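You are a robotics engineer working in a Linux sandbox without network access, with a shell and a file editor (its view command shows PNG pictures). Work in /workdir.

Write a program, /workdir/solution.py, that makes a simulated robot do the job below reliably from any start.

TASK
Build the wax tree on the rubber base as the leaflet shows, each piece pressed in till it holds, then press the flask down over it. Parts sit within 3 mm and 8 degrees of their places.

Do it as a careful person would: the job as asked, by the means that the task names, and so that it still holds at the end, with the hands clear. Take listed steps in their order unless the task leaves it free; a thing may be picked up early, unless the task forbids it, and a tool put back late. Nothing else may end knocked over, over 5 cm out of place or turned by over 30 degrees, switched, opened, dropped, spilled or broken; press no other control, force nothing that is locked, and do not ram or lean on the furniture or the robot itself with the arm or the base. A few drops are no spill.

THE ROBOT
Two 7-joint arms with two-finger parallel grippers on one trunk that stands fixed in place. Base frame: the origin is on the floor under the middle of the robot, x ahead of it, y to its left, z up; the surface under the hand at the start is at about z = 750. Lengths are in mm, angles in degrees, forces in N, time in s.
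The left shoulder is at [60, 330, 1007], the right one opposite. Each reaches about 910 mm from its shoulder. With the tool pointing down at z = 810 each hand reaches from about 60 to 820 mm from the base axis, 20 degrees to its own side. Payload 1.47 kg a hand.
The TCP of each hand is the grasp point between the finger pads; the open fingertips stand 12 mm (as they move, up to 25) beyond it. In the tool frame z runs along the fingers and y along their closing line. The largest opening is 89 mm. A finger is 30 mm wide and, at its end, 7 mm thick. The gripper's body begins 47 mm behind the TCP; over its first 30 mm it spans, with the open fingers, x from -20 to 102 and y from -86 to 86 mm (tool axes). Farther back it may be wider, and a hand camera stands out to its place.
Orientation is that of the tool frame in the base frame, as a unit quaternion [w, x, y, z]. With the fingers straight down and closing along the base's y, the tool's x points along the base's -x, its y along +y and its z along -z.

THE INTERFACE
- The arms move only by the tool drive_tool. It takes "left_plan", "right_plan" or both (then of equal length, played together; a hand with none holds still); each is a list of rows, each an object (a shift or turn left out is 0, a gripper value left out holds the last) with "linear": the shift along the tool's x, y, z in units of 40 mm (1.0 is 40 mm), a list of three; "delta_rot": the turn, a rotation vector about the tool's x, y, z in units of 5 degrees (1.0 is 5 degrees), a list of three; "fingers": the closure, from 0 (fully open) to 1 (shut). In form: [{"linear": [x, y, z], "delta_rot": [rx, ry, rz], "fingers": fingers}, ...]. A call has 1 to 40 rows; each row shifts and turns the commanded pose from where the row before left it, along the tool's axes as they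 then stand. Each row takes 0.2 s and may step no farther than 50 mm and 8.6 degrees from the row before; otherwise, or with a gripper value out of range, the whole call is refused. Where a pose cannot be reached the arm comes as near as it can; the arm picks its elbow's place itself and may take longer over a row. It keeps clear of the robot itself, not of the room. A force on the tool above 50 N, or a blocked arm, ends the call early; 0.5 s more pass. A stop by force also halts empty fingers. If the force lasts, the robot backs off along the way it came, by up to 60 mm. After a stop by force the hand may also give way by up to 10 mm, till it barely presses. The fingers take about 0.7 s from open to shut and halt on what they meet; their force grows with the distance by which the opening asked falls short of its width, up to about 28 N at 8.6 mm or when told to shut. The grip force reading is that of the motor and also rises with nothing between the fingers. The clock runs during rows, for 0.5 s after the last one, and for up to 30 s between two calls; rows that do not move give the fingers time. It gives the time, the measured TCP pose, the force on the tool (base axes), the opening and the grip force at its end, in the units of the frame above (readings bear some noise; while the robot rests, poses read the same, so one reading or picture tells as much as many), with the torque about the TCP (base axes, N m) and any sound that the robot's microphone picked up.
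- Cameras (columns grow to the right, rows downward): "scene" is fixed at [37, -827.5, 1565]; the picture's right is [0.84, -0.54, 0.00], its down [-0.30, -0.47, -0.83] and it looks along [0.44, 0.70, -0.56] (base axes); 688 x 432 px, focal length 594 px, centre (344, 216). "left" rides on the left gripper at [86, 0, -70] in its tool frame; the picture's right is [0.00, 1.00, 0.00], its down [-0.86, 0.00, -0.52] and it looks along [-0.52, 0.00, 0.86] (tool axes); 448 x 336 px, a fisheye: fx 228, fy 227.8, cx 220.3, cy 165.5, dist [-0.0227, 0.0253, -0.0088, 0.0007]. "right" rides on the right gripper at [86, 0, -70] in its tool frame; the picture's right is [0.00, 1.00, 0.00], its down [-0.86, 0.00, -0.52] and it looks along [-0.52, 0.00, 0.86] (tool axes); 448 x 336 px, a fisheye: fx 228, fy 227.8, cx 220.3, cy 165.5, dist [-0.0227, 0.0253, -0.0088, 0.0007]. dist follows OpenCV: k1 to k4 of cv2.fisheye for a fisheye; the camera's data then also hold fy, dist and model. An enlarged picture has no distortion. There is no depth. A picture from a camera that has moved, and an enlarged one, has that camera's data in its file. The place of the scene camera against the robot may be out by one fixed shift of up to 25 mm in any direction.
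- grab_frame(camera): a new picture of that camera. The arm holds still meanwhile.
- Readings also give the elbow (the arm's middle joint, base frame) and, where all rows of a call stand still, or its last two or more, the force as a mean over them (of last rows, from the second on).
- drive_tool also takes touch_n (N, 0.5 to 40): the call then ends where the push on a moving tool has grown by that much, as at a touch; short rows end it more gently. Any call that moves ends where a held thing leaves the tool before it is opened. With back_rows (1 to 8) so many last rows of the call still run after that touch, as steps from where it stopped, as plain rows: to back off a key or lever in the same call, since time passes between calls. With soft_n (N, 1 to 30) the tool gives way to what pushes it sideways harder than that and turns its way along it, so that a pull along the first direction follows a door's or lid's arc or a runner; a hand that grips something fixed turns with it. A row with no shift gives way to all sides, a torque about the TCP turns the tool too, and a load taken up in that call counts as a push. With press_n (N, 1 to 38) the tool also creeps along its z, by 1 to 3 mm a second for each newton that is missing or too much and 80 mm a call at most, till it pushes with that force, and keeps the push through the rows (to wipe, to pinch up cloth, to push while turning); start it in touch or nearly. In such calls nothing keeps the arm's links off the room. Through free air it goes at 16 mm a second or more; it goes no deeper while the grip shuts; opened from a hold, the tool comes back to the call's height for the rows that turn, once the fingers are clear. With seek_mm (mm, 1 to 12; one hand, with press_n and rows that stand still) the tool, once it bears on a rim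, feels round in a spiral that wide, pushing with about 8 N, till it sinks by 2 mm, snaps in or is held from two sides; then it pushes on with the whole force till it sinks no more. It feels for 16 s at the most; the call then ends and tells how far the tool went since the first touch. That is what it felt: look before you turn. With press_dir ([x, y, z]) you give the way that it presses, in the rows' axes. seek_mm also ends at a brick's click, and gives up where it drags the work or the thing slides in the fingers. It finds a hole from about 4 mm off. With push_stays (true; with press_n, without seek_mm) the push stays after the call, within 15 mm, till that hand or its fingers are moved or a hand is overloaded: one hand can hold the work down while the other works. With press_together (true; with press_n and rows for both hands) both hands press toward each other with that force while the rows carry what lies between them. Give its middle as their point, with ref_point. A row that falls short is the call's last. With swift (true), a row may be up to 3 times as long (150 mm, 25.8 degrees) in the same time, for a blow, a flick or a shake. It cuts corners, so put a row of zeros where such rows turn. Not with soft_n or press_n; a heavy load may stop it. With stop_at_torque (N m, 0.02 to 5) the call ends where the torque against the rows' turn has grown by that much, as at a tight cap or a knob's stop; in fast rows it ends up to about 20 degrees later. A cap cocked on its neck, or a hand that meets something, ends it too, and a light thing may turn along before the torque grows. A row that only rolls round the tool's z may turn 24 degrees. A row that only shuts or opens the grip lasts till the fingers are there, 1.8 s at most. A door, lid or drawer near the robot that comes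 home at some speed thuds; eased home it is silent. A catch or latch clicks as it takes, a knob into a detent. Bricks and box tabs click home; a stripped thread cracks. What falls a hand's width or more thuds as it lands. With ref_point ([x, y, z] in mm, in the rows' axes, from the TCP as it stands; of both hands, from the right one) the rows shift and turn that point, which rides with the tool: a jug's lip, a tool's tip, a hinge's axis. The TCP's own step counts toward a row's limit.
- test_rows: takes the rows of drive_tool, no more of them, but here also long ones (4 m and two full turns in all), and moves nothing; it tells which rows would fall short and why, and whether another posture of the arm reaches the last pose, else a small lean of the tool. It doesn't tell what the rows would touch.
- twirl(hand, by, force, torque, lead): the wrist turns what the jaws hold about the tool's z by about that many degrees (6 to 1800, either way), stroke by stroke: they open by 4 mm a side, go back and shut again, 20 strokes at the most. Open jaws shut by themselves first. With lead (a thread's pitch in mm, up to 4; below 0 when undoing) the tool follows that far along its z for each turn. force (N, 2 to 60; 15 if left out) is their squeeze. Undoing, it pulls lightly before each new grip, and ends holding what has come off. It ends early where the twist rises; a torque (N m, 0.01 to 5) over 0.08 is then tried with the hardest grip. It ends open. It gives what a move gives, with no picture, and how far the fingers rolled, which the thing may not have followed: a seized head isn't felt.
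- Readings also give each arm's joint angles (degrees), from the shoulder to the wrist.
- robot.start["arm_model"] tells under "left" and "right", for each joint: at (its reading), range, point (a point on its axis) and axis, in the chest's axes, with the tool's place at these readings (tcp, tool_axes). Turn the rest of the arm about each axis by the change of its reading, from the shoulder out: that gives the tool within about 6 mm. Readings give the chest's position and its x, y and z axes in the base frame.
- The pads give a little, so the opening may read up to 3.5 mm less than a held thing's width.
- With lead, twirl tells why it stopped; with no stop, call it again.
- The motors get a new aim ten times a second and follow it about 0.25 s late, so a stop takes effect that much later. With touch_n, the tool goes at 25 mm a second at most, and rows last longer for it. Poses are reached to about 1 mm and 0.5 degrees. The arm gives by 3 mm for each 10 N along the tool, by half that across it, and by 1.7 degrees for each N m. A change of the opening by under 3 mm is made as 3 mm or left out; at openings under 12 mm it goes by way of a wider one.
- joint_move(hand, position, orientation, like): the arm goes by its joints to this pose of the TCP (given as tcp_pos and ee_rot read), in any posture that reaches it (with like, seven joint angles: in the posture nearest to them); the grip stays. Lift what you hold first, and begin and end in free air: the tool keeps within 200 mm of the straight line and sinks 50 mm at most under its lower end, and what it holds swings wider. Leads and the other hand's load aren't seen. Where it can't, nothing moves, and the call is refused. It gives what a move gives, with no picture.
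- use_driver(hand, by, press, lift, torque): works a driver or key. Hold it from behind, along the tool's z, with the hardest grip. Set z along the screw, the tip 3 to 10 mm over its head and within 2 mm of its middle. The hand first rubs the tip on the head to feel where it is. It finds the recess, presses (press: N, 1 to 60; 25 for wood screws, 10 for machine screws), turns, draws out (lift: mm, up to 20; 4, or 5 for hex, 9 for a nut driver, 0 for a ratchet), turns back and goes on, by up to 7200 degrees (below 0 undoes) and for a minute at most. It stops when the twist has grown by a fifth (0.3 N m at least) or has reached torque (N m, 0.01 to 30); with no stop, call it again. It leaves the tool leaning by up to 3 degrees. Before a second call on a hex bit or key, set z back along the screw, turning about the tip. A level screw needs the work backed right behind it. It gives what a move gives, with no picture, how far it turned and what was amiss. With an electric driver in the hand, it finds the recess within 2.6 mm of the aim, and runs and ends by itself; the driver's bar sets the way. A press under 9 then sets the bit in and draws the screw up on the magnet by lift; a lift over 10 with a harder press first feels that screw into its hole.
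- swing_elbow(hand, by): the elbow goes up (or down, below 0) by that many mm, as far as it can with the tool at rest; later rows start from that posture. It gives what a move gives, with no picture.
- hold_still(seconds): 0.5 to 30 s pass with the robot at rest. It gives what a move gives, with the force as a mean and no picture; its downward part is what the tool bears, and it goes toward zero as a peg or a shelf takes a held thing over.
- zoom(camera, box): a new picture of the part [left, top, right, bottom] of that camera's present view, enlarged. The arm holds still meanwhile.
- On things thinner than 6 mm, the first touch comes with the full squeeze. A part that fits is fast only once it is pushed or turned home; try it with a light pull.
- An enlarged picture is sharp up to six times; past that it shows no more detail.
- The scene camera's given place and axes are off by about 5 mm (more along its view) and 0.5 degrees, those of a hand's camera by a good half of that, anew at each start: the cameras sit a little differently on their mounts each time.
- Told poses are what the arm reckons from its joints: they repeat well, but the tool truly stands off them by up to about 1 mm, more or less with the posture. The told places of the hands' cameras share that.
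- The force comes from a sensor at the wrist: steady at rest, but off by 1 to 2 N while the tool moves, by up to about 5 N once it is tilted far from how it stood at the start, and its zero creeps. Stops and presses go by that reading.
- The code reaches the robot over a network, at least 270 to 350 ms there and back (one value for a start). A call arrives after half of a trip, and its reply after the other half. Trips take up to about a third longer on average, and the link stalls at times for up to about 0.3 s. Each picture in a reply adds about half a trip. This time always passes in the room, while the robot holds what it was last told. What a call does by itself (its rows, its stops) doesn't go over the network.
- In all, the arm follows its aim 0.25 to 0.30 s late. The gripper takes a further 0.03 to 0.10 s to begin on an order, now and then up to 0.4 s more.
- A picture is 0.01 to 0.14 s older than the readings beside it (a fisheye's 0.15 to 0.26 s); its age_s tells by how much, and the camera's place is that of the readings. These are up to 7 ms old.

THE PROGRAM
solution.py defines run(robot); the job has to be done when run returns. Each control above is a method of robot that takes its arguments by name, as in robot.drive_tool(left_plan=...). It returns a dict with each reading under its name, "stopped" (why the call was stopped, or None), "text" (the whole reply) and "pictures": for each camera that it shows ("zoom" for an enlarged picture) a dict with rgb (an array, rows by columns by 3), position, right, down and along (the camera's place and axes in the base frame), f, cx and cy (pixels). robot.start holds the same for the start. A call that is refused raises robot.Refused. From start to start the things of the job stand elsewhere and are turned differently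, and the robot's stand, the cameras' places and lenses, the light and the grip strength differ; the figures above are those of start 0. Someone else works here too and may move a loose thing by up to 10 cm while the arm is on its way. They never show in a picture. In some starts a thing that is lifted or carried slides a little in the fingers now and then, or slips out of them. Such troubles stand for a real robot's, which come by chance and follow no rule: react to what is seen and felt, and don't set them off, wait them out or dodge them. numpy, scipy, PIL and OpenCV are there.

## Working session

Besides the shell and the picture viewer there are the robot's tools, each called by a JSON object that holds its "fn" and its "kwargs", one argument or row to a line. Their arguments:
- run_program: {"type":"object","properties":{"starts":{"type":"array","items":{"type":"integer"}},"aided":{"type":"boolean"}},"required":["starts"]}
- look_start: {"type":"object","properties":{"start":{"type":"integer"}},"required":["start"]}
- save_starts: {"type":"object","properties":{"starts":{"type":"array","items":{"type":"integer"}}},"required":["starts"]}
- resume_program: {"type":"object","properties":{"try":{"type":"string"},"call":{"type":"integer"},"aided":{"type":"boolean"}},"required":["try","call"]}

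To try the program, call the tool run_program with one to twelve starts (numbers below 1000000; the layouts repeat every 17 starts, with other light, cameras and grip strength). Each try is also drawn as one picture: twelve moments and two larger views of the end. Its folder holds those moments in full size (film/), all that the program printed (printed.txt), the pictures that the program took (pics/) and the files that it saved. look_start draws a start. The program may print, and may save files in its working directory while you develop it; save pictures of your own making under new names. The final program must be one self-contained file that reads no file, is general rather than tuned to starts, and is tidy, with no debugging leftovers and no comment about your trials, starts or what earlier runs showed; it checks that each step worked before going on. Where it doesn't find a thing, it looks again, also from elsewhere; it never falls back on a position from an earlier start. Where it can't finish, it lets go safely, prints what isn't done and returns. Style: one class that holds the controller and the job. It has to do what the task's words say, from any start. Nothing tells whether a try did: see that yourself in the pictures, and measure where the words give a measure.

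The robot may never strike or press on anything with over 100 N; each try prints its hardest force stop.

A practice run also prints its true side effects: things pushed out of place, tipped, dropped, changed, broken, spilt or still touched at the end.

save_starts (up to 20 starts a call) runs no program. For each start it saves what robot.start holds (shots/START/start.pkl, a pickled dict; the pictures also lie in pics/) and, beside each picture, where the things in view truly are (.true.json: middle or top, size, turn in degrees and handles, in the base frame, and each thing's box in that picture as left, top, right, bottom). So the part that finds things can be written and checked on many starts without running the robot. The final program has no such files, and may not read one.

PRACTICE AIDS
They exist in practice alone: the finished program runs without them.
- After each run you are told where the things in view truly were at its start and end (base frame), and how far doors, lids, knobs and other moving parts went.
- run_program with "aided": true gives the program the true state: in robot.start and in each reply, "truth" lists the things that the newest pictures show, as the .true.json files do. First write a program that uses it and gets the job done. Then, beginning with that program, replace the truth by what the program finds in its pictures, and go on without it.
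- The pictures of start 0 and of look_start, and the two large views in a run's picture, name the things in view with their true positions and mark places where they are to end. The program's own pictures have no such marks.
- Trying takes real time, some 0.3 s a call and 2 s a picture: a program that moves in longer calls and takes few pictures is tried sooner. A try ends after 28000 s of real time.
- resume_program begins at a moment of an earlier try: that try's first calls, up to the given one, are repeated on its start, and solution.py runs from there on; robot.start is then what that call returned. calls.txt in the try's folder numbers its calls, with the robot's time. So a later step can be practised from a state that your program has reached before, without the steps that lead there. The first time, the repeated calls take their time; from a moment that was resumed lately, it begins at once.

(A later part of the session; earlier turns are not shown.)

{"fn": "run_program", "kwargs": {
  "starts": [2,3,4,5,7,8],
  "aided": true
}}

```text
start 2: the program ran to its end; ended at 1674 s after 770 calls; force stops 0; side effects: none; picture: runs/054_start2/film.png
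truly, at the start (base frame, mm): rubber sprue base middle [749.0, 256.0, 762.0], turned 171.0 degrees; wax stem middle [608.0, 224.0, 756.0], turned -63.0 degrees; red wax tier middle [565.0, 505.0, 778.0], turned -116.0 degrees; wax band middle [535.0, 124.0, 772.0], turned -90.0 degrees; wax band middle [575.0, 76.0, 772.0], turned -90.0 degrees; wax band middle [615.0, 124.0, 772.0], turned -90.0 degrees; wax band middle [655.0, 76.0, 772.0], turned -90.0 degrees; wax band middle [695.0, 124.0, 772.0], turned -90.0 degrees; yellow wax tier middle [621.0, 400.0, 787.0], turned 151.0 degrees; wax signet middle [613.0, -10.0, 753.0], turned -133.0 degrees; wax signet middle [538.0, 268.0, 753.0], turned 53.0 degrees; wax signet middle [486.0, 72.0, 753.0], turned 125.0 degrees; wax signet middle [493.0, -12.0, 753.0], turned -159.0 degrees; wax signet middle [563.0, 200.0, 753.0], turned 164.0 degrees; wax dome middle [552.0, -29.0, 754.0], turned 12.0 degrees; perforated flask middle [819.0, -90.0, 794.0], turned -133.0 degrees
truly, at the end (base frame, mm): rubber sprue base middle [742.0, 253.0, 762.0], turned 162.0 degrees; wax stem middle [606.0, -119.0, 756.0], turned -104.0 degrees; red wax tier middle [565.0, 505.0, 778.0], turned -116.0 degrees; wax band middle [535.0, 124.0, 772.0], turned -90.0 degrees; wax band middle [575.0, 76.0, 772.0], turned -90.0 degrees; wax band middle [615.0, 124.0, 772.0], turned -90.0 degrees; wax band middle [655.0, 76.0, 772.0], turned -90.0 degrees; wax band middle [695.0, 124.0, 772.0], turned -90.0 degrees; yellow wax tier middle [621.0, 400.0, 787.0], turned 151.0 degrees; wax signet middle [613.0, -10.0, 753.0], turned -133.0 degrees; wax signet middle [538.0, 268.0, 753.0], turned 53.0 degrees; wax signet middle [486.0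, 72.0, 753.0], turned 125.0 degrees; wax signet middle [493.0, -12.0, 753.0], turned -159.0 degrees; wax signet middle [563.0, 200.0, 753.0], turned 164.0 degrees; wax dome middle [552.0, -29.0, 754.0], turned 12.0 degrees; perforated flask middle [819.0, -90.0, 794.0], turned -133.0 degrees
Not done; still to be put in: stem, red tier, band, band, band, band, band, yellow tier, signet, signet, signet, signet, signet, dome, flask

start 3: the program ran to its end; ended at 6000 s after 2783 calls; force stops 0; side effects: wax signet on the floor; picture: runs/054_start3/film.png
truly, at the start (base frame, mm): rubber sprue base middle [655.0, 166.0, 762.0], turned -7.0 degrees; wax stem middle [627.0, 263.0, 756.0], turned -87.0 degrees; red wax tier middle [456.0, 454.0, 778.0], turned -132.0 degrees; wax band middle [435.0, 74.0, 772.0], turned -90.0 degrees; wax band middle [475.0, 26.0, 772.0], turned -90.0 degrees; wax band middle [515.0, 74.0, 772.0], turned -90.0 degrees; wax band middle [555.0, 26.0, 772.0], turned -90.0 degrees; wax band middle [595.0, 74.0, 772.0], turned -90.0 degrees; yellow wax tier middle [475.0, 275.0, 773.0], turned -91.0 degrees; wax signet middle [380.0, -58.0, 753.0], turned 74.0 degrees; wax signet middle [699.0, -199.0, 753.0], turned 83.0 degrees; wax signet middle [384.0, 187.0, 753.0], turned -139.0 degrees; wax signet middle [515.0, -27.0, 753.0], turned 111.0 degrees; wax signet middle [672.0, 0.0, 753.0], turned -35.0 degrees; wax dome middle [694.0, 316.0, 754.0], turned 32.0 degrees; perforated flask middle [633.0, -89.0, 794.0], turned 146.0 degrees
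truly, at the end (base frame, mm): rubber sprue base middle [657.0, 167.0, 762.0], turned -18.0 degrees; wax stem middle [657.0, 167.0, 778.0], turned -147.0 degrees; red wax tier middle [658.0, 164.0, 816.0], turned -146.0 degrees; wax band middle [683.0, 174.0, 811.0], turned -145.0 degrees; wax band middle [640.0, 145.0, 811.0], turned -149.0 degrees; wax band middle [672.0, 144.0, 811.0], turned 33.0 degrees; wax band middle [658.0, 194.0, 811.0], turned 37.0 degrees; wax band middle [631.0, 176.0, 811.0], turned -146.0 degrees; yellow wax tier middle [658.0, 164.0, 857.0], turned -146.0 degrees; wax signet middle [640.0, 145.0, 859.0], turned 33.0 degrees; wax signet middle [658.0, 194.0, 859.0], turned 37.0 degrees; wax signet middle [-47.0, 309.0, 3.0], turned 93.0 degrees; wax signet middle [672.0, 144.0, 859.0], turned -145.0 degrees; wax signet middle [683.0, 174.0, 859.0], turned 35.0 degrees; wax dome middle [694.0, 316.0, 754.0], turned 32.0 degrees; perforated flask middle [633.0, -89.0, 794.0], turned 146.0 degrees
Not done; still to be put in: signet, dome, flask

start 4: the program ran to its end; ended at 3582 s after 1686 calls; force stops 0; side effects: none; picture: runs/054_start4/film.png
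truly, at the start (base frame, mm): rubber sprue base middle [628.0, 33.0, 762.0], turned -95.0 degrees; wax stem middle [429.0, 141.0, 756.0], turned -71.0 degrees; red wax tier middle [416.0, 213.0, 778.0], turned 101.0 degrees; wax band middle [488.0, -70.0, 772.0], turned -95.0 degrees; wax band middle [523.0, -122.0, 772.0], turned -95.0 degrees; wax band middle [568.0, -78.0, 772.0], turned -95.0 degrees; wax band middle [603.0, -129.0, 772.0], turned -95.0 degrees; wax band middle [647.0, -85.0, 772.0], turned -95.0 degrees; yellow wax tier middle [659.0, 360.0, 778.0], turned 12.0 degrees; wax signet middle [432.0, 62.0, 753.0], turned -54.0 degrees; wax signet middle [517.0, 113.0, 753.0], turned 95.0 degrees; wax signet middle [537.0, 11.0, 753.0], turned -30.0 degrees; wax signet middle [461.0, -268.0, 753.0], turned -35.0 degrees; wax signet middle [736.0, 98.0, 753.0], turned 84.0 degrees; wax dome middle [473.0, -196.0, 754.0], turned 137.0 degrees; perforated flask middle [650.0, -259.0, 794.0], turned -138.0 degrees
truly, at the end (base frame, mm): rubber sprue base middle [617.0, 27.0, 762.0], turned -128.0 degrees; wax stem middle [617.0, 27.0, 778.0], turned -11.0 degrees; red wax tier middle [615.0, 29.0, 816.0], turned 24.0 degrees; wax band middle [640.0, 14.0, 811.0], turned 60.0 degrees; wax band middle [611.0, 1.0, 811.0], turned 61.0 degrees; wax band middle [637.0, 45.0, 811.0], turned -117.0 degrees; wax band middle [590.0, 24.0, 811.0], turned -122.0 degrees; wax band middle [605.0, 52.0, 811.0], turned -119.0 degrees; yellow wax tier middle [618.0, 29.0, 857.0], turned -48.0 degrees; wax signet middle [637.0, 45.0, 859.0], turned 63.0 degrees; wax signet middle [640.0, 14.0, 859.0], turned -119.0 degrees; wax signet middle [611.0, 1.0,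 859.0], turned 60.0 degrees; wax signet middle [590.0, 24.0, 859.0], turned -120.0 degrees; wax signet middle [606.0, 52.0, 859.0], turned 61.0 degrees; wax dome middle [617.0, 27.0, 890.0], turned 59.0 degrees; perforated flask middle [617.0, 27.0, 833.0], turned -166.0 degrees
The tree is built and the flask is pressed down over it.

start 5: the program ran to its end; ended at 3637 s after 1697 calls; force stops 0; side effects: none; picture: runs/054_start5/film.png
truly, at the start (base frame, mm): rubber sprue base middle [688.0, 179.0, 762.0], turned -13.0 degrees; wax stem middle [570.0, 157.0, 756.0], turned -30.0 degrees; red wax tier middle [750.0, 386.0, 784.0], turned 158.0 degrees; wax band middle [485.0, 24.0, 772.0], turned -90.0 degrees; wax band middle [525.0, -24.0, 772.0], turned -90.0 degrees; wax band middle [565.0, 24.0, 772.0], turned -90.0 degrees; wax band middle [605.0, -24.0, 772.0], turned -90.0 degrees; wax band middle [645.0, 24.0, 772.0], turned -90.0 degrees; yellow wax tier middle [477.0, 169.0, 773.0], turned 70.0 degrees; wax signet middle [691.0, -189.0, 753.0], turned 60.0 degrees; wax signet middle [445.0, -105.0, 753.0], turned 2.0 degrees; wax signet middle [563.0, 228.0, 753.0], turned 152.0 degrees; wax signet middle [715.0, 67.0, 753.0], turned -72.0 degrees; wax signet middle [563.0, 100.0, 753.0], turned 72.0 degrees; wax dome middle [480.0, 82.0, 754.0], turned 12.0 degrees; perforated flask middle [560.0, -142.0, 794.0], turned -167.0 degrees
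truly, at the end (base frame, mm): rubber sprue base middle [692.0, 175.0, 762.0], turned -16.0 degrees; wax stem middle [692.0, 175.0, 778.0], turned -51.0 degrees; red wax tier middle [690.0, 174.0, 816.0], turned 127.0 degrees; wax band middle [719.0, 176.0, 811.0], turned -91.0 degrees; wax band middle [701.0, 150.0, 811.0], turned -92.0 degrees; wax band middle [700.0, 201.0, 811.0], turned -88.0 degrees; wax band middle [670.0, 191.0, 811.0], turned -88.0 degrees; wax band middle [670.0, 159.0, 811.0], turned 87.0 degrees; yellow wax tier middle [690.0, 177.0, 857.0], turned 55.0 degrees; wax signet middle [670.0, 159.0, 859.0], turned -90.0 degrees; wax signet middle [701.0, 150.0, 859.0], turned 91.0 degrees; wax signet middle [700.0, 201.0, 859.0], turned 92.0 degrees; wax signet middle [670.0, 191.0, 859.0], turned 92.0 degrees; wax signet middle [719.0, 176.0, 859.0], turned -89.0 degrees; wax dome middle [692.0, 175.0, 890.0], turned 91.0 degrees; perforated flask middle [692.0, 175.0, 833.0], turned -56.0 degrees
The tree is built and the flask is pressed down over it.

start 7: the program ran to its end; ended at 3159 s after 1431 calls; force stops 0; side effects: none; picture: runs/054_start7/film.png
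truly, at the start (base frame, mm): rubber sprue base middle [598.0, 198.0, 762.0], turned -80.0 degrees; wax stem middle [384.0, 485.0, 756.0], turned -33.0 degrees; red wax tier middle [632.0, 434.0, 792.0], turned 84.0 degrees; wax band middle [400.0, 66.0, 772.0], turned -93.0 degrees; wax band middle [438.0, 16.0, 772.0], turned -93.0 degrees; wax band middle [480.0, 62.0, 772.0], turned -93.0 degrees; wax band middle [518.0, 12.0, 772.0], turned -93.0 degrees; wax band middle [560.0, 58.0, 772.0], turned -93.0 degrees; yellow wax tier middle [413.0, 203.0, 773.0], turned -119.0 degrees; wax signet middle [633.0, -41.0, 753.0], turned 70.0 degrees; wax signet middle [510.0, -72.0, 753.0], turned 6.0 degrees; wax signet middle [552.0, -68.0, 753.0], turned -131.0 degrees; wax signet middle [332.0, 14.0, 753.0], turned 174.0 degrees; wax signet middle [518.0, 301.0, 753.0], turned -110.0 degrees; wax dome middle [588.0, -132.0, 754.0], turned 99.0 degrees; perforated flask middle [393.0, -102.0, 794.0], turned -69.0 degrees
truly, at the end (base frame, mm): rubber sprue base middle [599.0, 191.0, 762.0], turned -81.0 degrees; wax stem middle [599.0, 191.0, 778.0], turned -164.0 degrees; red wax tier middle [597.0, 190.0, 816.0], turned 99.0 degrees; wax band middle [572.0, 186.0, 761.0], turned 15.0 degrees; wax band middle [587.0, 215.0, 811.0], turned 66.0 degrees; wax band middle [623.0, 178.0, 811.0], turned 62.0 degrees; wax band middle [595.0, 164.0, 811.0], turned -121.0 degrees; wax band middle [619.0, 210.0, 811.0], turned 66.0 degrees; yellow wax tier middle [413.0, 203.0, 773.0], turned -119.0 degrees; wax signet middle [633.0, -41.0, 753.0], turned 70.0 degrees; wax signet middle [510.0, -72.0, 753.0], turned 6.0 degrees; wax signet middle [552.0, -68.0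, 753.0], turned -131.0 degrees; wax signet middle [332.0, 14.0, 753.0], turned 174.0 degrees; wax signet middle [518.0, 301.0, 753.0], turned -110.0 degrees; wax dome middle [588.0, -132.0, 754.0], turned 99.0 degrees; perforated flask middle [343.0, -140.0, 795.0], turned 135.0 degrees
Not done; still to be put in: band, yellow tier, signet, signet, signet, signet, signet, dome, flask

start 8: the program ran to its end; ended at 4721 s after 2161 calls; force stops 0; side effects: none; picture: runs/054_start8/film.png
truly, at the start (base frame, mm): rubber sprue base middle [671.0, 95.0, 762.0], turned 27.0 degrees; wax stem middle [434.0, 183.0, 756.0], turned 104.0 degrees; red wax tier middle [515.0, 348.0, 785.0], turned -79.0 degrees; wax band middle [485.0, -26.0, 772.0], turned -90.0 degrees; wax band middle [525.0, -74.0, 772.0], turned -90.0 degrees; wax band middle [565.0, -26.0, 772.0], turned -90.0 degrees; wax band middle [605.0, -74.0, 772.0], turned -90.0 degrees; wax band middle [645.0, -26.0, 772.0], turned -90.0 degrees; yellow wax tier middle [620.0, 289.0, 787.0], turned 9.0 degrees; wax signet middle [782.0, -214.0, 753.0], turned -142.0 degrees; wax signet middle [465.0, 60.0, 753.0], turned -43.0 degrees; wax signet middle [769.0, -105.0, 753.0], turned -101.0 degrees; wax signet middle [567.0, 161.0, 753.0], turned 167.0 degrees; wax signet middle [647.0, -303.0, 753.0], turned 13.0 degrees; wax dome middle [479.0, 121.0, 754.0], turned 154.0 degrees; perforated flask middle [534.0, -254.0, 794.0], turned -97.0 degrees
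truly, at the end (base frame, mm): rubber sprue base middle [673.0, 91.0, 762.0], turned 19.0 degrees; wax stem middle [673.0, 91.0, 778.0], turned 51.0 degrees; red wax tier middle [675.0, 89.0, 816.0], turned -119.0 degrees; wax band middle [696.0, 77.0, 811.0], turned -117.0 degrees; wax band middle [668.0, 64.0, 811.0], turned -120.0 degrees; wax band middle [692.0, 109.0, 811.0], turned -115.0 degrees; wax band middle [646.0, 87.0, 811.0], turned -122.0 degrees; wax band middle [661.0, 115.0, 811.0], turned 62.0 degrees; yellow wax tier middle [675.0, 92.0, 857.0], turned -47.0 degrees; wax signet middle [668.0, 64.0, 859.0], turned 61.0 degrees; wax signet middle [696.0, 77.0, 859.0], turned 60.0 degrees; wax signet middle [646.0, 87.0, 859.0], turned 62.0 degrees; wax signet middle [692.0, 109.0, 859.0], turned -116.0 degrees; wax signet middle [661.0, 115.0, 859.0], turned 61.0 degrees; wax dome middle [673.0, 91.0, 890.0], turned 60.0 degrees; perforated flask middle [673.0, 91.0, 833.0], turned 95.0 degrees
The tree is built and the flask is pressed down over it.
```

```bash
cd /workdir; echo == 2;  grep -A200 "dropped" runs/054_start2/log.txt | grep -v '^\[[0-9 ]*\] *fit\|touch\|=== ' | cut -c1-130 | head -60; echo == 7; grep -A300 "dropped band" runs/054_start7/log.txt | grep -v '^\[[0-9 ]*\] *fit\|touch\|=== ' | cut -c1-130 | head -60; for s in 3 4 5 8; do echo == $s; grep "dropped\|tip_out\|plan_tip\|thud\|stopped\|REFUSED" runs/054_start$s/log.txt | cut -c1-140; done
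```

```text
== 2
[80 179]  RES dropped stem
[80 179]  lift !! False l [743.2 274.8 868. ] o0.0 F[-0.8 -0.5 -0.9] (0s)
[80 179] move !! False l [743.2 274.8 868. ] o0.0 F[-0.8 -0.5 -0.9] (20s)
[82 182] recover None l [719.7 261.7 881.9] o16.8 F[-0.3 -0.2 -0.8] (1s)
[113 230] survey None missing 0 wall 638 front 781 (103s)
[118 266] locate None  (12s)
[149 316] survey None missing 0 wall 638 front 782 (111s)
[154 352] locate None  (14s)
[185 402] survey None missing 0 wall 638 front 782 (82s)
[190 438] locate None  (16s)
[195 448]  search_tree True  (6s)
[195 448]  plan_tipping   (13s)
[211 533]  lower True l [713.7 292.8 785.6] o7.2 F[ 0.4  0.  -0.5] (4s)
[219 546]  search_tree True  (5s)
[219 546] tip_out None  (76s)
[250 596] survey None missing 0 wall 638 front 782 (65s)
[256 637] locate  stem [ 577.  -183.7  756.3] tilt 90 s0.88 m0.99 (15s)
[256 637] route  stem table None grasps right room 3.5 6.0 ease 25 z[-0.4  0.1 -0.9] take[11 44  0 82 10 75 20] put[15 54  0 65 11
[266 660]   lower True r [ 586.1 -186.2  782.1] o19.6 F[ 0.  -0.2  1.5] (1s)
[267 661]  pick True r [ 586.  -186.1  782. ] o12.8 F[ 0.1 -0.2  0.5] (11s)
[269 663]  lift True r [ 586.  -186.3  806.9] o12.8 F[ 0.  -0.1  0.3] (2s)
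[276 681]   lower True r [ 614.8 -121.8  781.7] o12.8 F[ 0.1 -0.4  1. ] tip[-314.8 -244.9    6.4] (2s)
[278 684]  set_down True r [ 627.  -124.7  808.6] o16.8 F[ 0.2 -0.4  0.3] (12s)
[278 684] move True r [ 627.  -124.7  808.6] o16.8 F[ 0.2 -0.4  0.3] (26s)
[283 692] locate  stem [ 606.  -119.4  756.3] tilt 90 s0.88 m1.00 (4s)
[283 692] route  stem table None grasps right room 3.5 6.0 ease 25 z[-0.4  0.1 -0.9] take[15 54  0 64 11 81 26] put[15 40  0 89 12
[293 714]   lower True r [ 613.8 -121.6  779.4] o20.0 F[-0.1 -0.3  1.2] (1s)
[294 716]  pick True r [ 613.8 -121.6  779.3] o12.8 F[-0.2 -0.3  0.5] (11s)
[296 718]  lift True r [ 613.9 -121.7  803.7] o12.8 F[-0.1 -0.5  0.4] (2s)
[303 735]   lower True r [ 553.4 -141.4  779.1] o12.8 F[ 0.3 -0.5  1.1] tip[-377.  -232.6    6.5] (1s)
[305 738]  set_down True r [ 565.1 -144.6  806.5] o16.8 F[ 0.4 -0.5  0.6] (9s)
[305 738] move True r [ 565.1 -144.6  806.5] o16.8 F[ 0.4 -0.5  0.6] (22s)
[310 746] locate  stem [ 546.  -139.1  756.3] tilt 90 s0.87 m0.99 (5s)
[310 746] route  stem table None grasps right room 3.5 6.0 ease 25 z[-0.4  0.1 -0.9] take[15 40  0 89 12 71 23] put[15 54  0 65 11
[320 768]   lower True r [ 554.3 -141.2  779.4] o19.2 F[ 0.1 -0.3  1.3] (1s)
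[321 769]  pick True r [ 554.3 -141.2  779.3] o12.8 F[ 0.2 -0.3  0.6] (10s)
[323 772]  lift True r [ 554.  -141.3  804.1] o12.8 F[ 0.3 -0.6  0.5] (2s)
[330 789]   lower True r [ 613.6 -122.   779.2] o12.8 F[ 0.3 -0.3  1.3] tip[-315.3 -245.1    6.6] (2s)
[332 792]  set_down True r [ 625.  -124.9  806.7] o16.8 F[ 0.2 -0.4  1.1] (13s)
[332 792] move True r [ 625.  -124.9  806.7] o16.8 F[ 0.2 -0.4  1.1] (25s)
[337 802] locate  stem [ 605.9 -119.3  756.3] tilt 90 s0.87 m0.99 (5s)
[337 802] route  stem table None grasps right room 3.5 6.0 ease 25 z[-0.4  0.1 -0.9] take[15 54  0 64 11 81 25] put[15 40  0 89 12
[347 823]   lower True r [ 613.5 -121.4  779.4] o19.2 F[ 0.3 -0.7  1.3] (1s)
[348 825]  pick True r [ 613.5 -121.4  779.4] o12.8 F[ 0.3 -0.6  0.6] (10s)
[350 827]  lift True r [ 613.3 -121.4  804. ] o12.8 F[ 0.5 -0.3  0.5] (2s)
[357 844]   lower True r [ 553.2 -142.   779.1] o12.8 F[ 0.8 -0.3  1.2] tip[-377.5 -233.2    6.1] (2s)
[359 848]  set_down True r [ 564.1 -145.   806.6] o16.8 F[ 0.5 -0.3  0.5] (13s)
[359 848] move True r [ 564.1 -145.   806.6] o16.8 F[ 0.5 -0.3  0.5] (25s)
[364 856] locate  stem [ 545.9 -139.8  756.3] tilt 90 s0.89 m1.00 (5s)
[364 856] route  stem table None grasps right room 3.5 6.0 ease 25 z[-0.4  0.1 -0.9] take[15 40  0 89 12 71 23] put[15 54  0 65 11
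[374 877]   lower True r [ 554.7 -141.8  779.3] o19.6 F[ 0.6 -0.1  1.2] (1s)
[375 879]  pick True r [ 554.6 -141.8  779.3] o12.8 F[ 0.6 -0.2  0.9] (11s)
[377 881]  lift True r [ 554.3 -141.9  804.1] o12.8 F[ 0.6 -0.1  0.7] (2s)
[384 898]   lower True r [ 614.1 -122.5  779.3] o12.8 F[ 0.5 -0.1  1.2] tip[-315.2 -245.5    6.6] (2s)
[386 901]  set_down True r [ 625.9 -126.   806.2] o16.8 F[ 0.3 -0.2  0.7] (13s)
[386 901] move True r [ 625.9 -126.   806.2] o16.8 F[ 0.3 -0.2  0.7] (26s)
[391 910] locate  stem [ 606.  -119.7  756.3] tilt 90 s0.88 m1.00 (5s)
[391 910] route  stem table None grasps right room 3.5 6.0 ease 25 z[-0.4  0.1 -0.9] take[15 54  0 64 11 81 25] put[15 40  0 89 12
[401 932]   lower True r [ 614.2 -122.1  779.2] o19.2 F[ 0.5 -0.1  1.5] (1s)
[402 933]  pick True r [ 614.1 -122.   779.1] o12.8 F[ 0.4 -0.1  0.8] (10s)
== 7
[721 1537]  RES dropped band
[721 1537]  lift !! False l [574.6 165.3 897.9] o0.0 F[-0.2  0.   0.4] (0s)
[721 1537] move !! False l [574.6 165.3 897.9] o0.0 F[-0.2  0.   0.4] (27s)
[723 1540] recover None l [574.6 165.1 928.2] o12.8 F[-0.5 -0.1  0.5] (1s)
[729 1546] locate None  (7s)
[831 1767] survey None missing 1 wall 638 front 632 (217s)
[862 1843] survey None missing 0 wall 638 front 632 (64s)
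[867 1874] locate None  (13s)
[872 1883]  search_tree True  (7s)
[872 1883]  plan_tipping   (6s)
[888 1926]  search_tree True  (11s)
[888 1926] tip_out None  (37s)
[917 1974] survey None missing 0 wall 638 front 632 (52s)
[921 2006] locate None  (13s)
[989 2135] survey None missing 0 wall 638 front 633 (119s)
[994 2166] locate None  (13s)
[1059 2294] survey None missing 0 wall 638 front 633 (116s)
[1066 2330] locate None  (15s)
[1073 2342]  search_tree True  (8s)
[1073 2342]  plan_tipping   (4s)
[1087 2379]  search_tree True  (8s)
[1087 2379] tip_out None  (31s)
[1118 2429] survey None missing 0 wall 638 front 632 (50s)
[1123 2459] locate None  (13s)
[1188 2591] survey None missing 0 wall 638 front 633 (115s)
[1193 2623] locate None  (14s)
[1224 2674] survey None missing 0 wall 638 front 632 (51s)
[1230 2705] locate None  (14s)
[1235 2712]  search_tree True  (6s)
[1235 2712]  plan_tipping   (4s)
[1251 2753]  search_tree True  (7s)
[1251 2753] tip_out None  (29s)
[1282 2802] survey None missing 0 wall 638 front 632 (50s)
[1287 2831] locate None  (13s)
[1346 2946] survey None missing 0 wall 638 front 633 (115s)
[1353 2983] locate None  (15s)
[1419 3113] survey None missing 0 wall 638 front 633 (121s)
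[1425 3146] locate None  (14s)
[1431 3158] END
== 3
[66 143]  RES dropped stem
[280 647]  plan_tipping   (6s)
[304 723] tip_out None  (60s)
[462 1066]   !! REFUSED joint_move it found no way there; nothing moved
[762 1630]  RES dropped band
[948 2044]  plan_tipping   (7s)
[962 2091]  heard: thud  [('heard', 'thud')]
[974 2128] tip_out None  (80s)
[1264 2702]   heard: thud  [('heard', 'thud')]
[1265 2704]   !! stopped drive_tool stopped in row 7 (left hand): the held thing left the tool; the commanded pose is now the measured one
[1265 2704]   heard: thud  [('heard', 'thud')]
[1266 2706]   heard: thud, thud, thud  [('heard', 'thud, thud, thud')]
[1788 3781]  plan_tipping   (4s)
[1802 3818] tip_out None  (37s)
[2107 4468]  plan_tipping   (4s)
[2133 4564] tip_out None  (103s)
[2447 5249]  plan_tipping   (4s)
[2473 5343] tip_out None  (77s)
== 4
[67 144]  RES dropped stem
[191 426]  plan_tipping   (15s)
[205 476]  heard: thud  [('heard', 'thud')]
[218 516] tip_out None  (67s)
[618 1309]  RES dropped band
[772 1661]  plan_tipping   (6s)
[785 1704]  heard: thud  [('heard', 'thud')]
[796 1739] tip_out None  (78s)
[847 1864]   !! REFUSED joint_move it found no way there; nothing moved
[1219 2595]  RES dropped signet
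[1422 3008]  plan_tipping   (5s)
[1435 3052]  heard: thud  [('heard', 'thud')]
[1446 3090] tip_out None  (85s)
[1674 3563]   !! stopped drive_tool stopped in row 5 (left hand): the held thing left the tool; the commanded pose is now the measured one
== 5
[70 149]  RES dropped stem
[153 339]  plan_tipping   (7s)
[179 416] tip_out None  (56s)
[622 1315]  RES dropped band
[698 1493]  !! REFUSED joint_move it found no way there; nothing moved
[774 1672]  plan_tipping   (6s)
[800 1762] tip_out None  (88s)
[1118 2406]   !! REFUSED joint_move it found no way there; nothing moved
[1237 2637]  heard: thud  [('heard', 'thud')]
[1239 2641]  RES dropped signet
[1323 2811]  plan_tipping   (6s)
[1339 2856] tip_out None  (41s)
[1452 3099]  plan_tipping   (4s)
[1477 3182] tip_out None  (88s)
[1686 3623]   !! stopped drive_tool stopped in row 5 (left hand): the held thing left the tool; the commanded pose is now the measured one
== 8
[67 147]  RES dropped stem
[152 343]  plan_tipping   (6s)
[178 428] tip_out None  (56s)
[555 1161]  RES dropped band
[565 1187]  !! REFUSED joint_move it found no way there; nothing moved
[699 1508]  plan_tipping   (5s)
[708 1537]  !! stopped drive_tool stopped in row 6 (left hand): the held thing left the tool; the commanded pose is now the measured one
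[716 1552] tip_out None  (37s)
[965 2128]  plan_tipping   (4s)
[979 2173]  heard: thud  [('heard', 'thud')]
[990 2207] tip_out None  (74s)
[1376 3007]   !! stopped drive_tool stopped in row 4 (left hand): the held thing left the tool; the commanded pose is now the measured one
[1535 3321]  RES dropped signet
[1608 3474]  !! REFUSED joint_move it found no way there; nothing moved
[1748 3777]  plan_tipping   (4s)
[1773 3861] tip_out None  (89s)
[2062 4503]   !! stopped drive_tool stopped in row 7 (left hand): the held thing left the tool; the commanded pose is now the measured one
[2062 4503]   heard: thud  [('heard', 'thud')]
[2150 4706]   !! stopped drive_tool stopped in row 5 (left hand): the held thing left the tool; the commanded pose is now the measured one
```

```bash
cd /workdir; awk '$1>=1256 && $1<=1268' runs/054_start3/log2.txt | cut -c1-170; awk -F'[][ ]' '$2>=1235 && $2<=1270' runs/054_start3/log.txt | grep -v 'fit ' | cut -c1-200; echo; awk '$1>=873 && $1<=884' runs/054_start7/log2.txt | cut -c1-170;  awk -F'[][ ]' '$2>=872 && $2<=888' runs/054_start7/log.txt | cut -c1-150; awk '$1>=1324 && $1<=1333' runs/054_start5/log2.txt | cut -c1-170; awk '$1>=700 && $1<=710' runs/054_start8/log2.txt | cut -c1-170; cat t_plan.py bench.py
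```

```text
1256 drive_tool l [380.5, 190.9, 977.9] o27.2 F[-0.8, 1.0, -1.2] M[-0.15, -0.12, -0.01] E[ -14  359 1293] J[ 21 -25   0 140   2  63 139] 
1257 drive_tool l [380.9, 190.6, 899.3] o27.2 F[-1.1, 1.1, -1.2] M[-0.15, -0.15, 0.01] E[  12  347 1300] J[ 21 -19   1 149   3  48 138] 
1258 drive_tool l [380.0, 190.0, 820.0] o27.2 F[-0.7, 1.1, -1.3] M[-0.15, -0.1, 0.0] E[  66  325 1304] J[ 21  -8   1 154   4  31 136] 
1259 zoom 
1260 drive_tool l [381.6, 189.3, 791.1] o27.2 F[-0.9, 1.1, -1.3] M[-0.15, -0.12, 0.0] E[  95  314 1302] J[ 21  -2   2 155   4  25 136] 
1261 zoom 
1262 drive_tool l [382.2, 187.9, 777.6] o27.2 F[-1.0, 1.0, -1.2] M[-0.14, -0.14, -0.01] E[ 107  309 1300] J[ 21   0   2 155   4  22 136] 
1263 drive_tool l [382.1, 188.2, 775.7] o27.2 F[-0.9, 0.8, -1.2] M[-0.13, -0.13, 0.0] E[ 110  307 1299] J[ 21   0   2 155   4  22 136] 
1264 drive_tool l [383.5, 186.6, 783.9] o9.9 F[-6.9, 1.4, 17.5] M[-0.14, -0.05, 0.0] E[ 103  310 1301] J[ 21  -1   2 155   4  23 136] 
1265 drive_tool l [382.5, 186.9, 982.0] o0.0 F[-1.2, 0.9, -1.5] M[-0.11, -0.16, -0.01] E[ -15  353 1294] J[ 19 -25   3 139   3  63 138] 
1266 drive_tool l [382.9, 186.9, 990.4] o0.0 F[-0.9, 1.2, -1.7] M[-0.16, -0.12, -0.02] E[ -16  353 1294] J[ 19 -25   3 138   3  65 138] 
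1267 joint_move l [504.2, 180.8, 990.7] o0.0 F[-0.8, 0.9, -1.3] M[-0.12, -0.11, -0.01] E[  98  317 1302] J[ 16  -2   1 116   2  64 133] 
1268 drive_tool l [504.3, 181.2, 895.5] o0.0 F[-0.7, 0.9, -1.4] M[-0.11, -0.09, -0.02] E[ 126  309 1296] J[ 16   3   1 126   2  48 133] 
[1239 2653]   lower False l [687.2 152.6 895.1] o9.2 F[-0.1  1.3  1.6] tip[27.5  0.1 91.2] (4s)
[1241 2653]   sits True l [687.1 152.5 895.2] o9.2 F[-0.1  1.3  1.6] tip[27.1 -0.2 91.2] (0s)
[1241 2653]  insert True l [687.1 152.5 895.2] o9.2 F[-0.1  1.3  1.6] (31s)
[1242 2657]   heard: snap 15.0 [('heard', 'snap')]
[1242 2657]  press None l [691.6 148.6 891.9] o9.2 F[ 0.1  0.3 15.4] tip[31.9  0.2 87.9] (4s)
[1245 2661] move True l [690.6 150.6 907.2] o13.6 F[-0.8  1.2 -1.5] (49s)
[1245 2661] === part 10 signet
[1253 2677] locate  signet [383.6 187.1 753.6] tilt 84 s0.85 m0.98 (8s)
[1253 2677] route  signet seat 10 grasps left room 3.5 1.9 ease 10 z[ 0.1 -1.  -0.2] take[ 23   0   0 155   5  21 136] put[ -38   62   42   82   46   67 -137] (5s)
[1263 2701]    touch row 6 
[1263 2701]   lower True l [382.1 188.2 775.7] o27.2 F[-0.9  0.8 -1.2] (1s)
[1264 2702]   heard: thud  [('heard', 'thud')]
[1264 2702]  pick !! False l [383.5 186.6 783.9] o9.9 F[-6.9  1.4 17.5] (12s)
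[1264 2702] move !! False l [383.5 186.6 783.9] o9.9 F[-6.9  1.4 17.5] (12s)
[1265 2704]   !! stopped drive_tool stopped in row 7 (left hand): the held thing left the tool; the commanded pose is now the measured one
[1265 2704]   heard: thud  [('heard', 'thud')]
[1265 2704]  set_down !! False l [382.5 186.9 982. ] o0.0 F[-1.2  0.9 -1.5] (2s)
[1266 2706]   heard: thud, thud, thud  [('heard', 'thud, thud, thud')]
[1270 2722]    touch row 33
[1270 2722]   lower True l [505.3 179.4 774.7] o0.0 F[-0.9  0.9 -0.9] tip[-104.3 -102.     1. ] (3s)

873 drive_tool l [583.9, 225.4, 983.8] o88.8 F[-0.6, 0.3, 0.3] M[-0.02, -0.09, 0.03] E[ 116  327 1299] J[  0   0   2 120  36  46 -79] 
874 joint_move l [330.0, 370.0, 1025.0] o88.8 F[-0.7, -0.1, 0.8] M[0.02, -0.11, 0.0] E[ -26  140 1220] J[-57 -52  33 140  25  86 -37] 
875 drive_tool l [330.1, 370.1, 1024.9] o88.8 F[-0.9, 0.4, 0.3] M[-0.04, -0.14, 0.01] E[ -25  141 1221] J[-57 -52  33 140  25  86 -37] 
876 joint_move r [514.7, 86.1, 992.6] o88.4 F[-0.5, 1.3, 0.1] M[-0.14, -0.04, 0.0] E[ 210 -265 1255] J[  22   23    2   99   68   69 -116] 
877 drive_tool r [515.4, 85.2, 993.0] o17.2 F[-0.7, 1.3, 0.0] M[-0.13, -0.05, -0.02] E[ 209 -265 1256] J[  22   23    2   99   68   69 -116] 
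878 drive_tool r [579.7, 112.0, 910.4] o17.2 F[-0.5, 1.4, 0.0] M[-0.13, -0.03, 0.0] E[ 280 -237 1184] J[  22   43    3   81   67   68 -118] 
879 drive_tool r [579.9, 110.9, 829.5] o17.2 F[-0.6, 1.4, 0.3] M[-0.17, -0.05, 0.01] E[ 302 -232 1149] J[  21   51    4   79   68   65 -124] 
880 drive_tool r [564.6, 159.0, 803.9] o17.2 F[-1.0, 1.1, 0.0] M[-0.15, -0.03, -0.02] E[ 302 -206 1130] J[  26   55    5   76   71   60 -124] 
881 drive_tool r [580.8, 108.0, 847.5] o17.2 F[-0.6, 1.5, 0.1] M[-0.16, -0.03, -0.01] E[ 295 -233 1160] J[  21   48    3   81   68   65 -123] 
882 drive_tool r [516.1, 83.7, 992.2] o17.2 F[-0.5, 1.2, 0.1] M[-0.14, -0.02, 0.01] E[ 211 -270 1255] J[  20   23    4   99   67   68 -116] 
883 joint_move r [239.8, -560.2, 1025.4] o17.2 F[-0.2, 0.0, 0.4] M[-0.02, -0.02, 0.01] E[ -21 -220 1272] J[-53 -37   0 140   0  77 -52] 
884 drive_tool r [240.3, -559.9, 1025.4] o17.2 F[-0.2, 0.1, 0.4] M[-0.02, -0.02, 0.0] E[ -21 -221 1271] J[-52 -37   0 140   0  77 -52] 
[872 1883]  search_tree True  (7s)
[872 1883]  plan_tipping   (6s)
[880 1912]  touch row 22
[888 1926]  search_tree True  (11s)
[888 1926] tip_out None  (37s)
1324 drive_tool l [614.9, 243.9, 985.3] o88.5 F[0.2, -1.9, 0.1] M[0.24, 0.01, 0.01] E[ 204  347 1267] J[  -7   19    0   96   43   75 -112] 
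1325 joint_move l [330.0, 370.4, 1025.2] o88.5 F[0.1, -1.1, -0.6] M[0.16, 0.02, 0.03] E[ -25  140 1220] J[-57 -52  33 140  25  87 -37] 
1326 drive_tool l [330.1, 369.1, 1025.1] o88.5 F[0.1, -1.2, -0.5] M[0.19, 0.02, 0.03] E[ -25  140 1220] J[-57 -52  33 140  25  87 -37] 
1327 joint_move r [618.8, 112.0, 992.4] o88.9 F[0.7, 1.2, -0.1] M[-0.06, 0.01, 0.17] E[ 218 -241 1244] J[  28   27    1   94   81   40 -107] 
1328 drive_tool r [618.6, 111.5, 992.5] o16.3 F[0.2, 0.6, -0.3] M[0.03, -0.04, 0.13] E[ 217 -243 1244] J[  28   27    2   94   82   40 -108] 
1329 drive_tool r [633.0, 119.3, 911.0] o16.3 F[0.5, 0.6, -0.3] M[0.04, -0.02, 0.16] E[ 254 -227 1209] J[  26   37    4   91   87   39 -117] 
1330 drive_tool r [632.6, 118.8, 828.5] o16.3 F[0.5, 0.5, -0.1] M[0.0, -0.02, 0.16] E[ 282 -219 1171] J[  25   46    6   88   94   38 -128] 
1331 drive_tool r [642.9, 170.5, 800.4] o16.3 F[-0.1, 0.8, -0.7] M[0.05, -0.07, 0.09] E[ 294 -190 1127] J[  29   56    6   76   93   35 -124] 
1332 drive_tool r [632.7, 118.4, 844.4] o16.3 F[0.3, 0.7, -0.3] M[0.02, -0.03, 0.13] E[ 277 -223 1179] J[  24   44    6   89   92   38 -126] 
1333 drive_tool r [617.9, 112.0, 991.7] o16.3 F[0.3, 0.6, 0.0] M[0.0, -0.02, 0.13] E[ 220 -247 1244] J[  25   27    5   95   80   39 -107] 
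700 drive_tool l [627.3, 97.5, 983.4] o88.8 F[-0.1, -0.2, 0.3] M[0.03, 0.0, 0.02] E[ 152  289 1287] J[ 22   9   1 113 -25  30  44] 
701 joint_move l [602.2, 80.5, 990.6] o88.8 F[0.0, 0.1, 0.3] M[-0.02, 0.02, -0.01] E[ 145  294 1290] J[ 10   8  21 115 -55  39  74] 
702 joint_move l [600.9, 42.0, 992.7] o88.8 F[0.2, 0.8, 0.3] M[-0.06, 0.05, -0.1] E[ 159  298 1286] J[ -1  11  42 118 -94  46 116] 
703 drive_tool l [600.9, 41.5, 992.7] o16.8 F[0.1, 0.9, 0.5] M[-0.07, 0.06, -0.11] E[ 160  298 1286] J[ -1  11  42 118 -94  46 116] 
704 drive_tool l [600.2, 41.4, 910.3] o16.8 F[0.0, 0.7, 0.3] M[-0.07, 0.04, -0.08] E[ 206  291 1263] J[   2   22   39  120 -107   51  128] 
705 drive_tool l [601.0, 41.4, 829.6] o16.8 F[0.0, 1.0, 0.6] M[-0.08, 0.07, -0.12] E[ 252  279 1229] J[   6   33   35  119 -117   57  137] 
706 drive_tool l [653.5, 49.5, 786.1] o16.8 F[-0.1, 0.8, 0.8] M[-0.07, 0.09, -0.11] E[ 293  277 1184] J[   5   44   32  109 -124   56  136] 
707 drive_tool l [653.7, 49.7, 786.4] o6.8 F[0.5, 1.2, 1.1] M[-0.1, 0.09, -0.15] E[ 293  277 1185] J[   5   44   32  109 -124   56  136] 
708 drive_tool l [652.6, 49.7, 800.9] o0.0 F[0.1, 0.6, 0.4] M[-0.04, 0.05, -0.08] E[ 286  279 1194] J[   5   42   33  109 -122   55  135] 
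709 drive_tool l [652.4, 49.3, 800.8] o16.8 F[0.0, -0.1, 0.6] M[-0.06, 0.06, -0.12] E[ 287  280 1193] J[   5   42   33  109 -122   55  135] 
710 drive_tool l [600.4, 41.5, 843.9] o16.8 F[0.7, 0.7, 0.7] M[-0.07, 0.13, -0.08] E[ 244  282 1235] J[   5   31   36  119 -115   56  135] 
from bench import *
from multiprocessing import Pool
import sys
def one(n):
    b=builder(n); t0=time.time(); hd=b.best_heading(); b.tree.pose=b.tree.pose@turn(Z,hd); out=['S%d h%d'%(n,hd)]
    for kind in BUILD_ORDER[1:-1]:
        t=min([t for t in b.things if t.kind==kind],key=lambda t:np.linalg.norm(middle(t)[:2]-WORK_SPOT)); s=kind[:2]+':'
        for k in range(4):
            p=b.route(t)
            if p is None: s+='STUCK%s'%np.int32(middle(t)[:2]); break
            if p.aim=='drag': s+='D%s%s'%(p.hand.name[0].upper(),np.int32(p.way[:2])); t.pose=shift(p.way)@t.pose; continue
            top=p.aim=='seat' and p.goal[2,3]>865 and kind!='dome'
            s+=('T' if top else p.aim[0])+p.hand.name[0].upper()+{'grasps':'','rough_grasps':'~','end_grasps':'!','corner_grasps':'^'}[p.choose.__name__]
            if min(p.room,p.there)<1.5 or p.comfort<8: s+='(%.1f,%.1f,e%.0f)'%(p.room,p.there,p.comfort)
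            if p.aim=='home': break
            t.pose=p.goal; t.seat=p.seat
            if t.seat: t.pose=shift((1.2-(8 if kind=='stem' else 2.2))*Z)@t.pose
        out.append(s); b.things=[u for u in b.things if u is not t]
        b.tree.parts.append((SHAPES[kind],b.seat(len(b.tree.parts))))
    return ' '.join(out)+' %.0fs'%(time.time()-t0)
if __name__=='__main__':
    with Pool(2) as P:
        for r in P.imap(one,[int(a) for a in sys.argv[1:]] or range(17)): print(r)
from dbg import *
import time
G=loadall(); globals().update(G)
MAPS=pickle.load(open('maps.pkl','rb'))
def builder(n):
    b=WaxTreeBuilder(Record(start=pickle.load(open(f'shots/{n}/start.pkl','rb')))); m=MAPS[n]
    b.things=[thing_at(k,P,1) for k,P in m['things']]; b.wood=m['wood'].copy(); b.leaflet=m['leaflet']; b.wall=m['wall']
    base=[t for t in b.things if t.kind=='base'][0]; b.things=[t for t in b.things if t is not base]
    b.tree=body([(SHAPES['base'],np.eye(4))],base.pose,1)
    if b.leaflet is not None: b.front=apply(b.leaflet,[(0,-210,0),(0,210,0)])[:,0].min()-50
    return b
```

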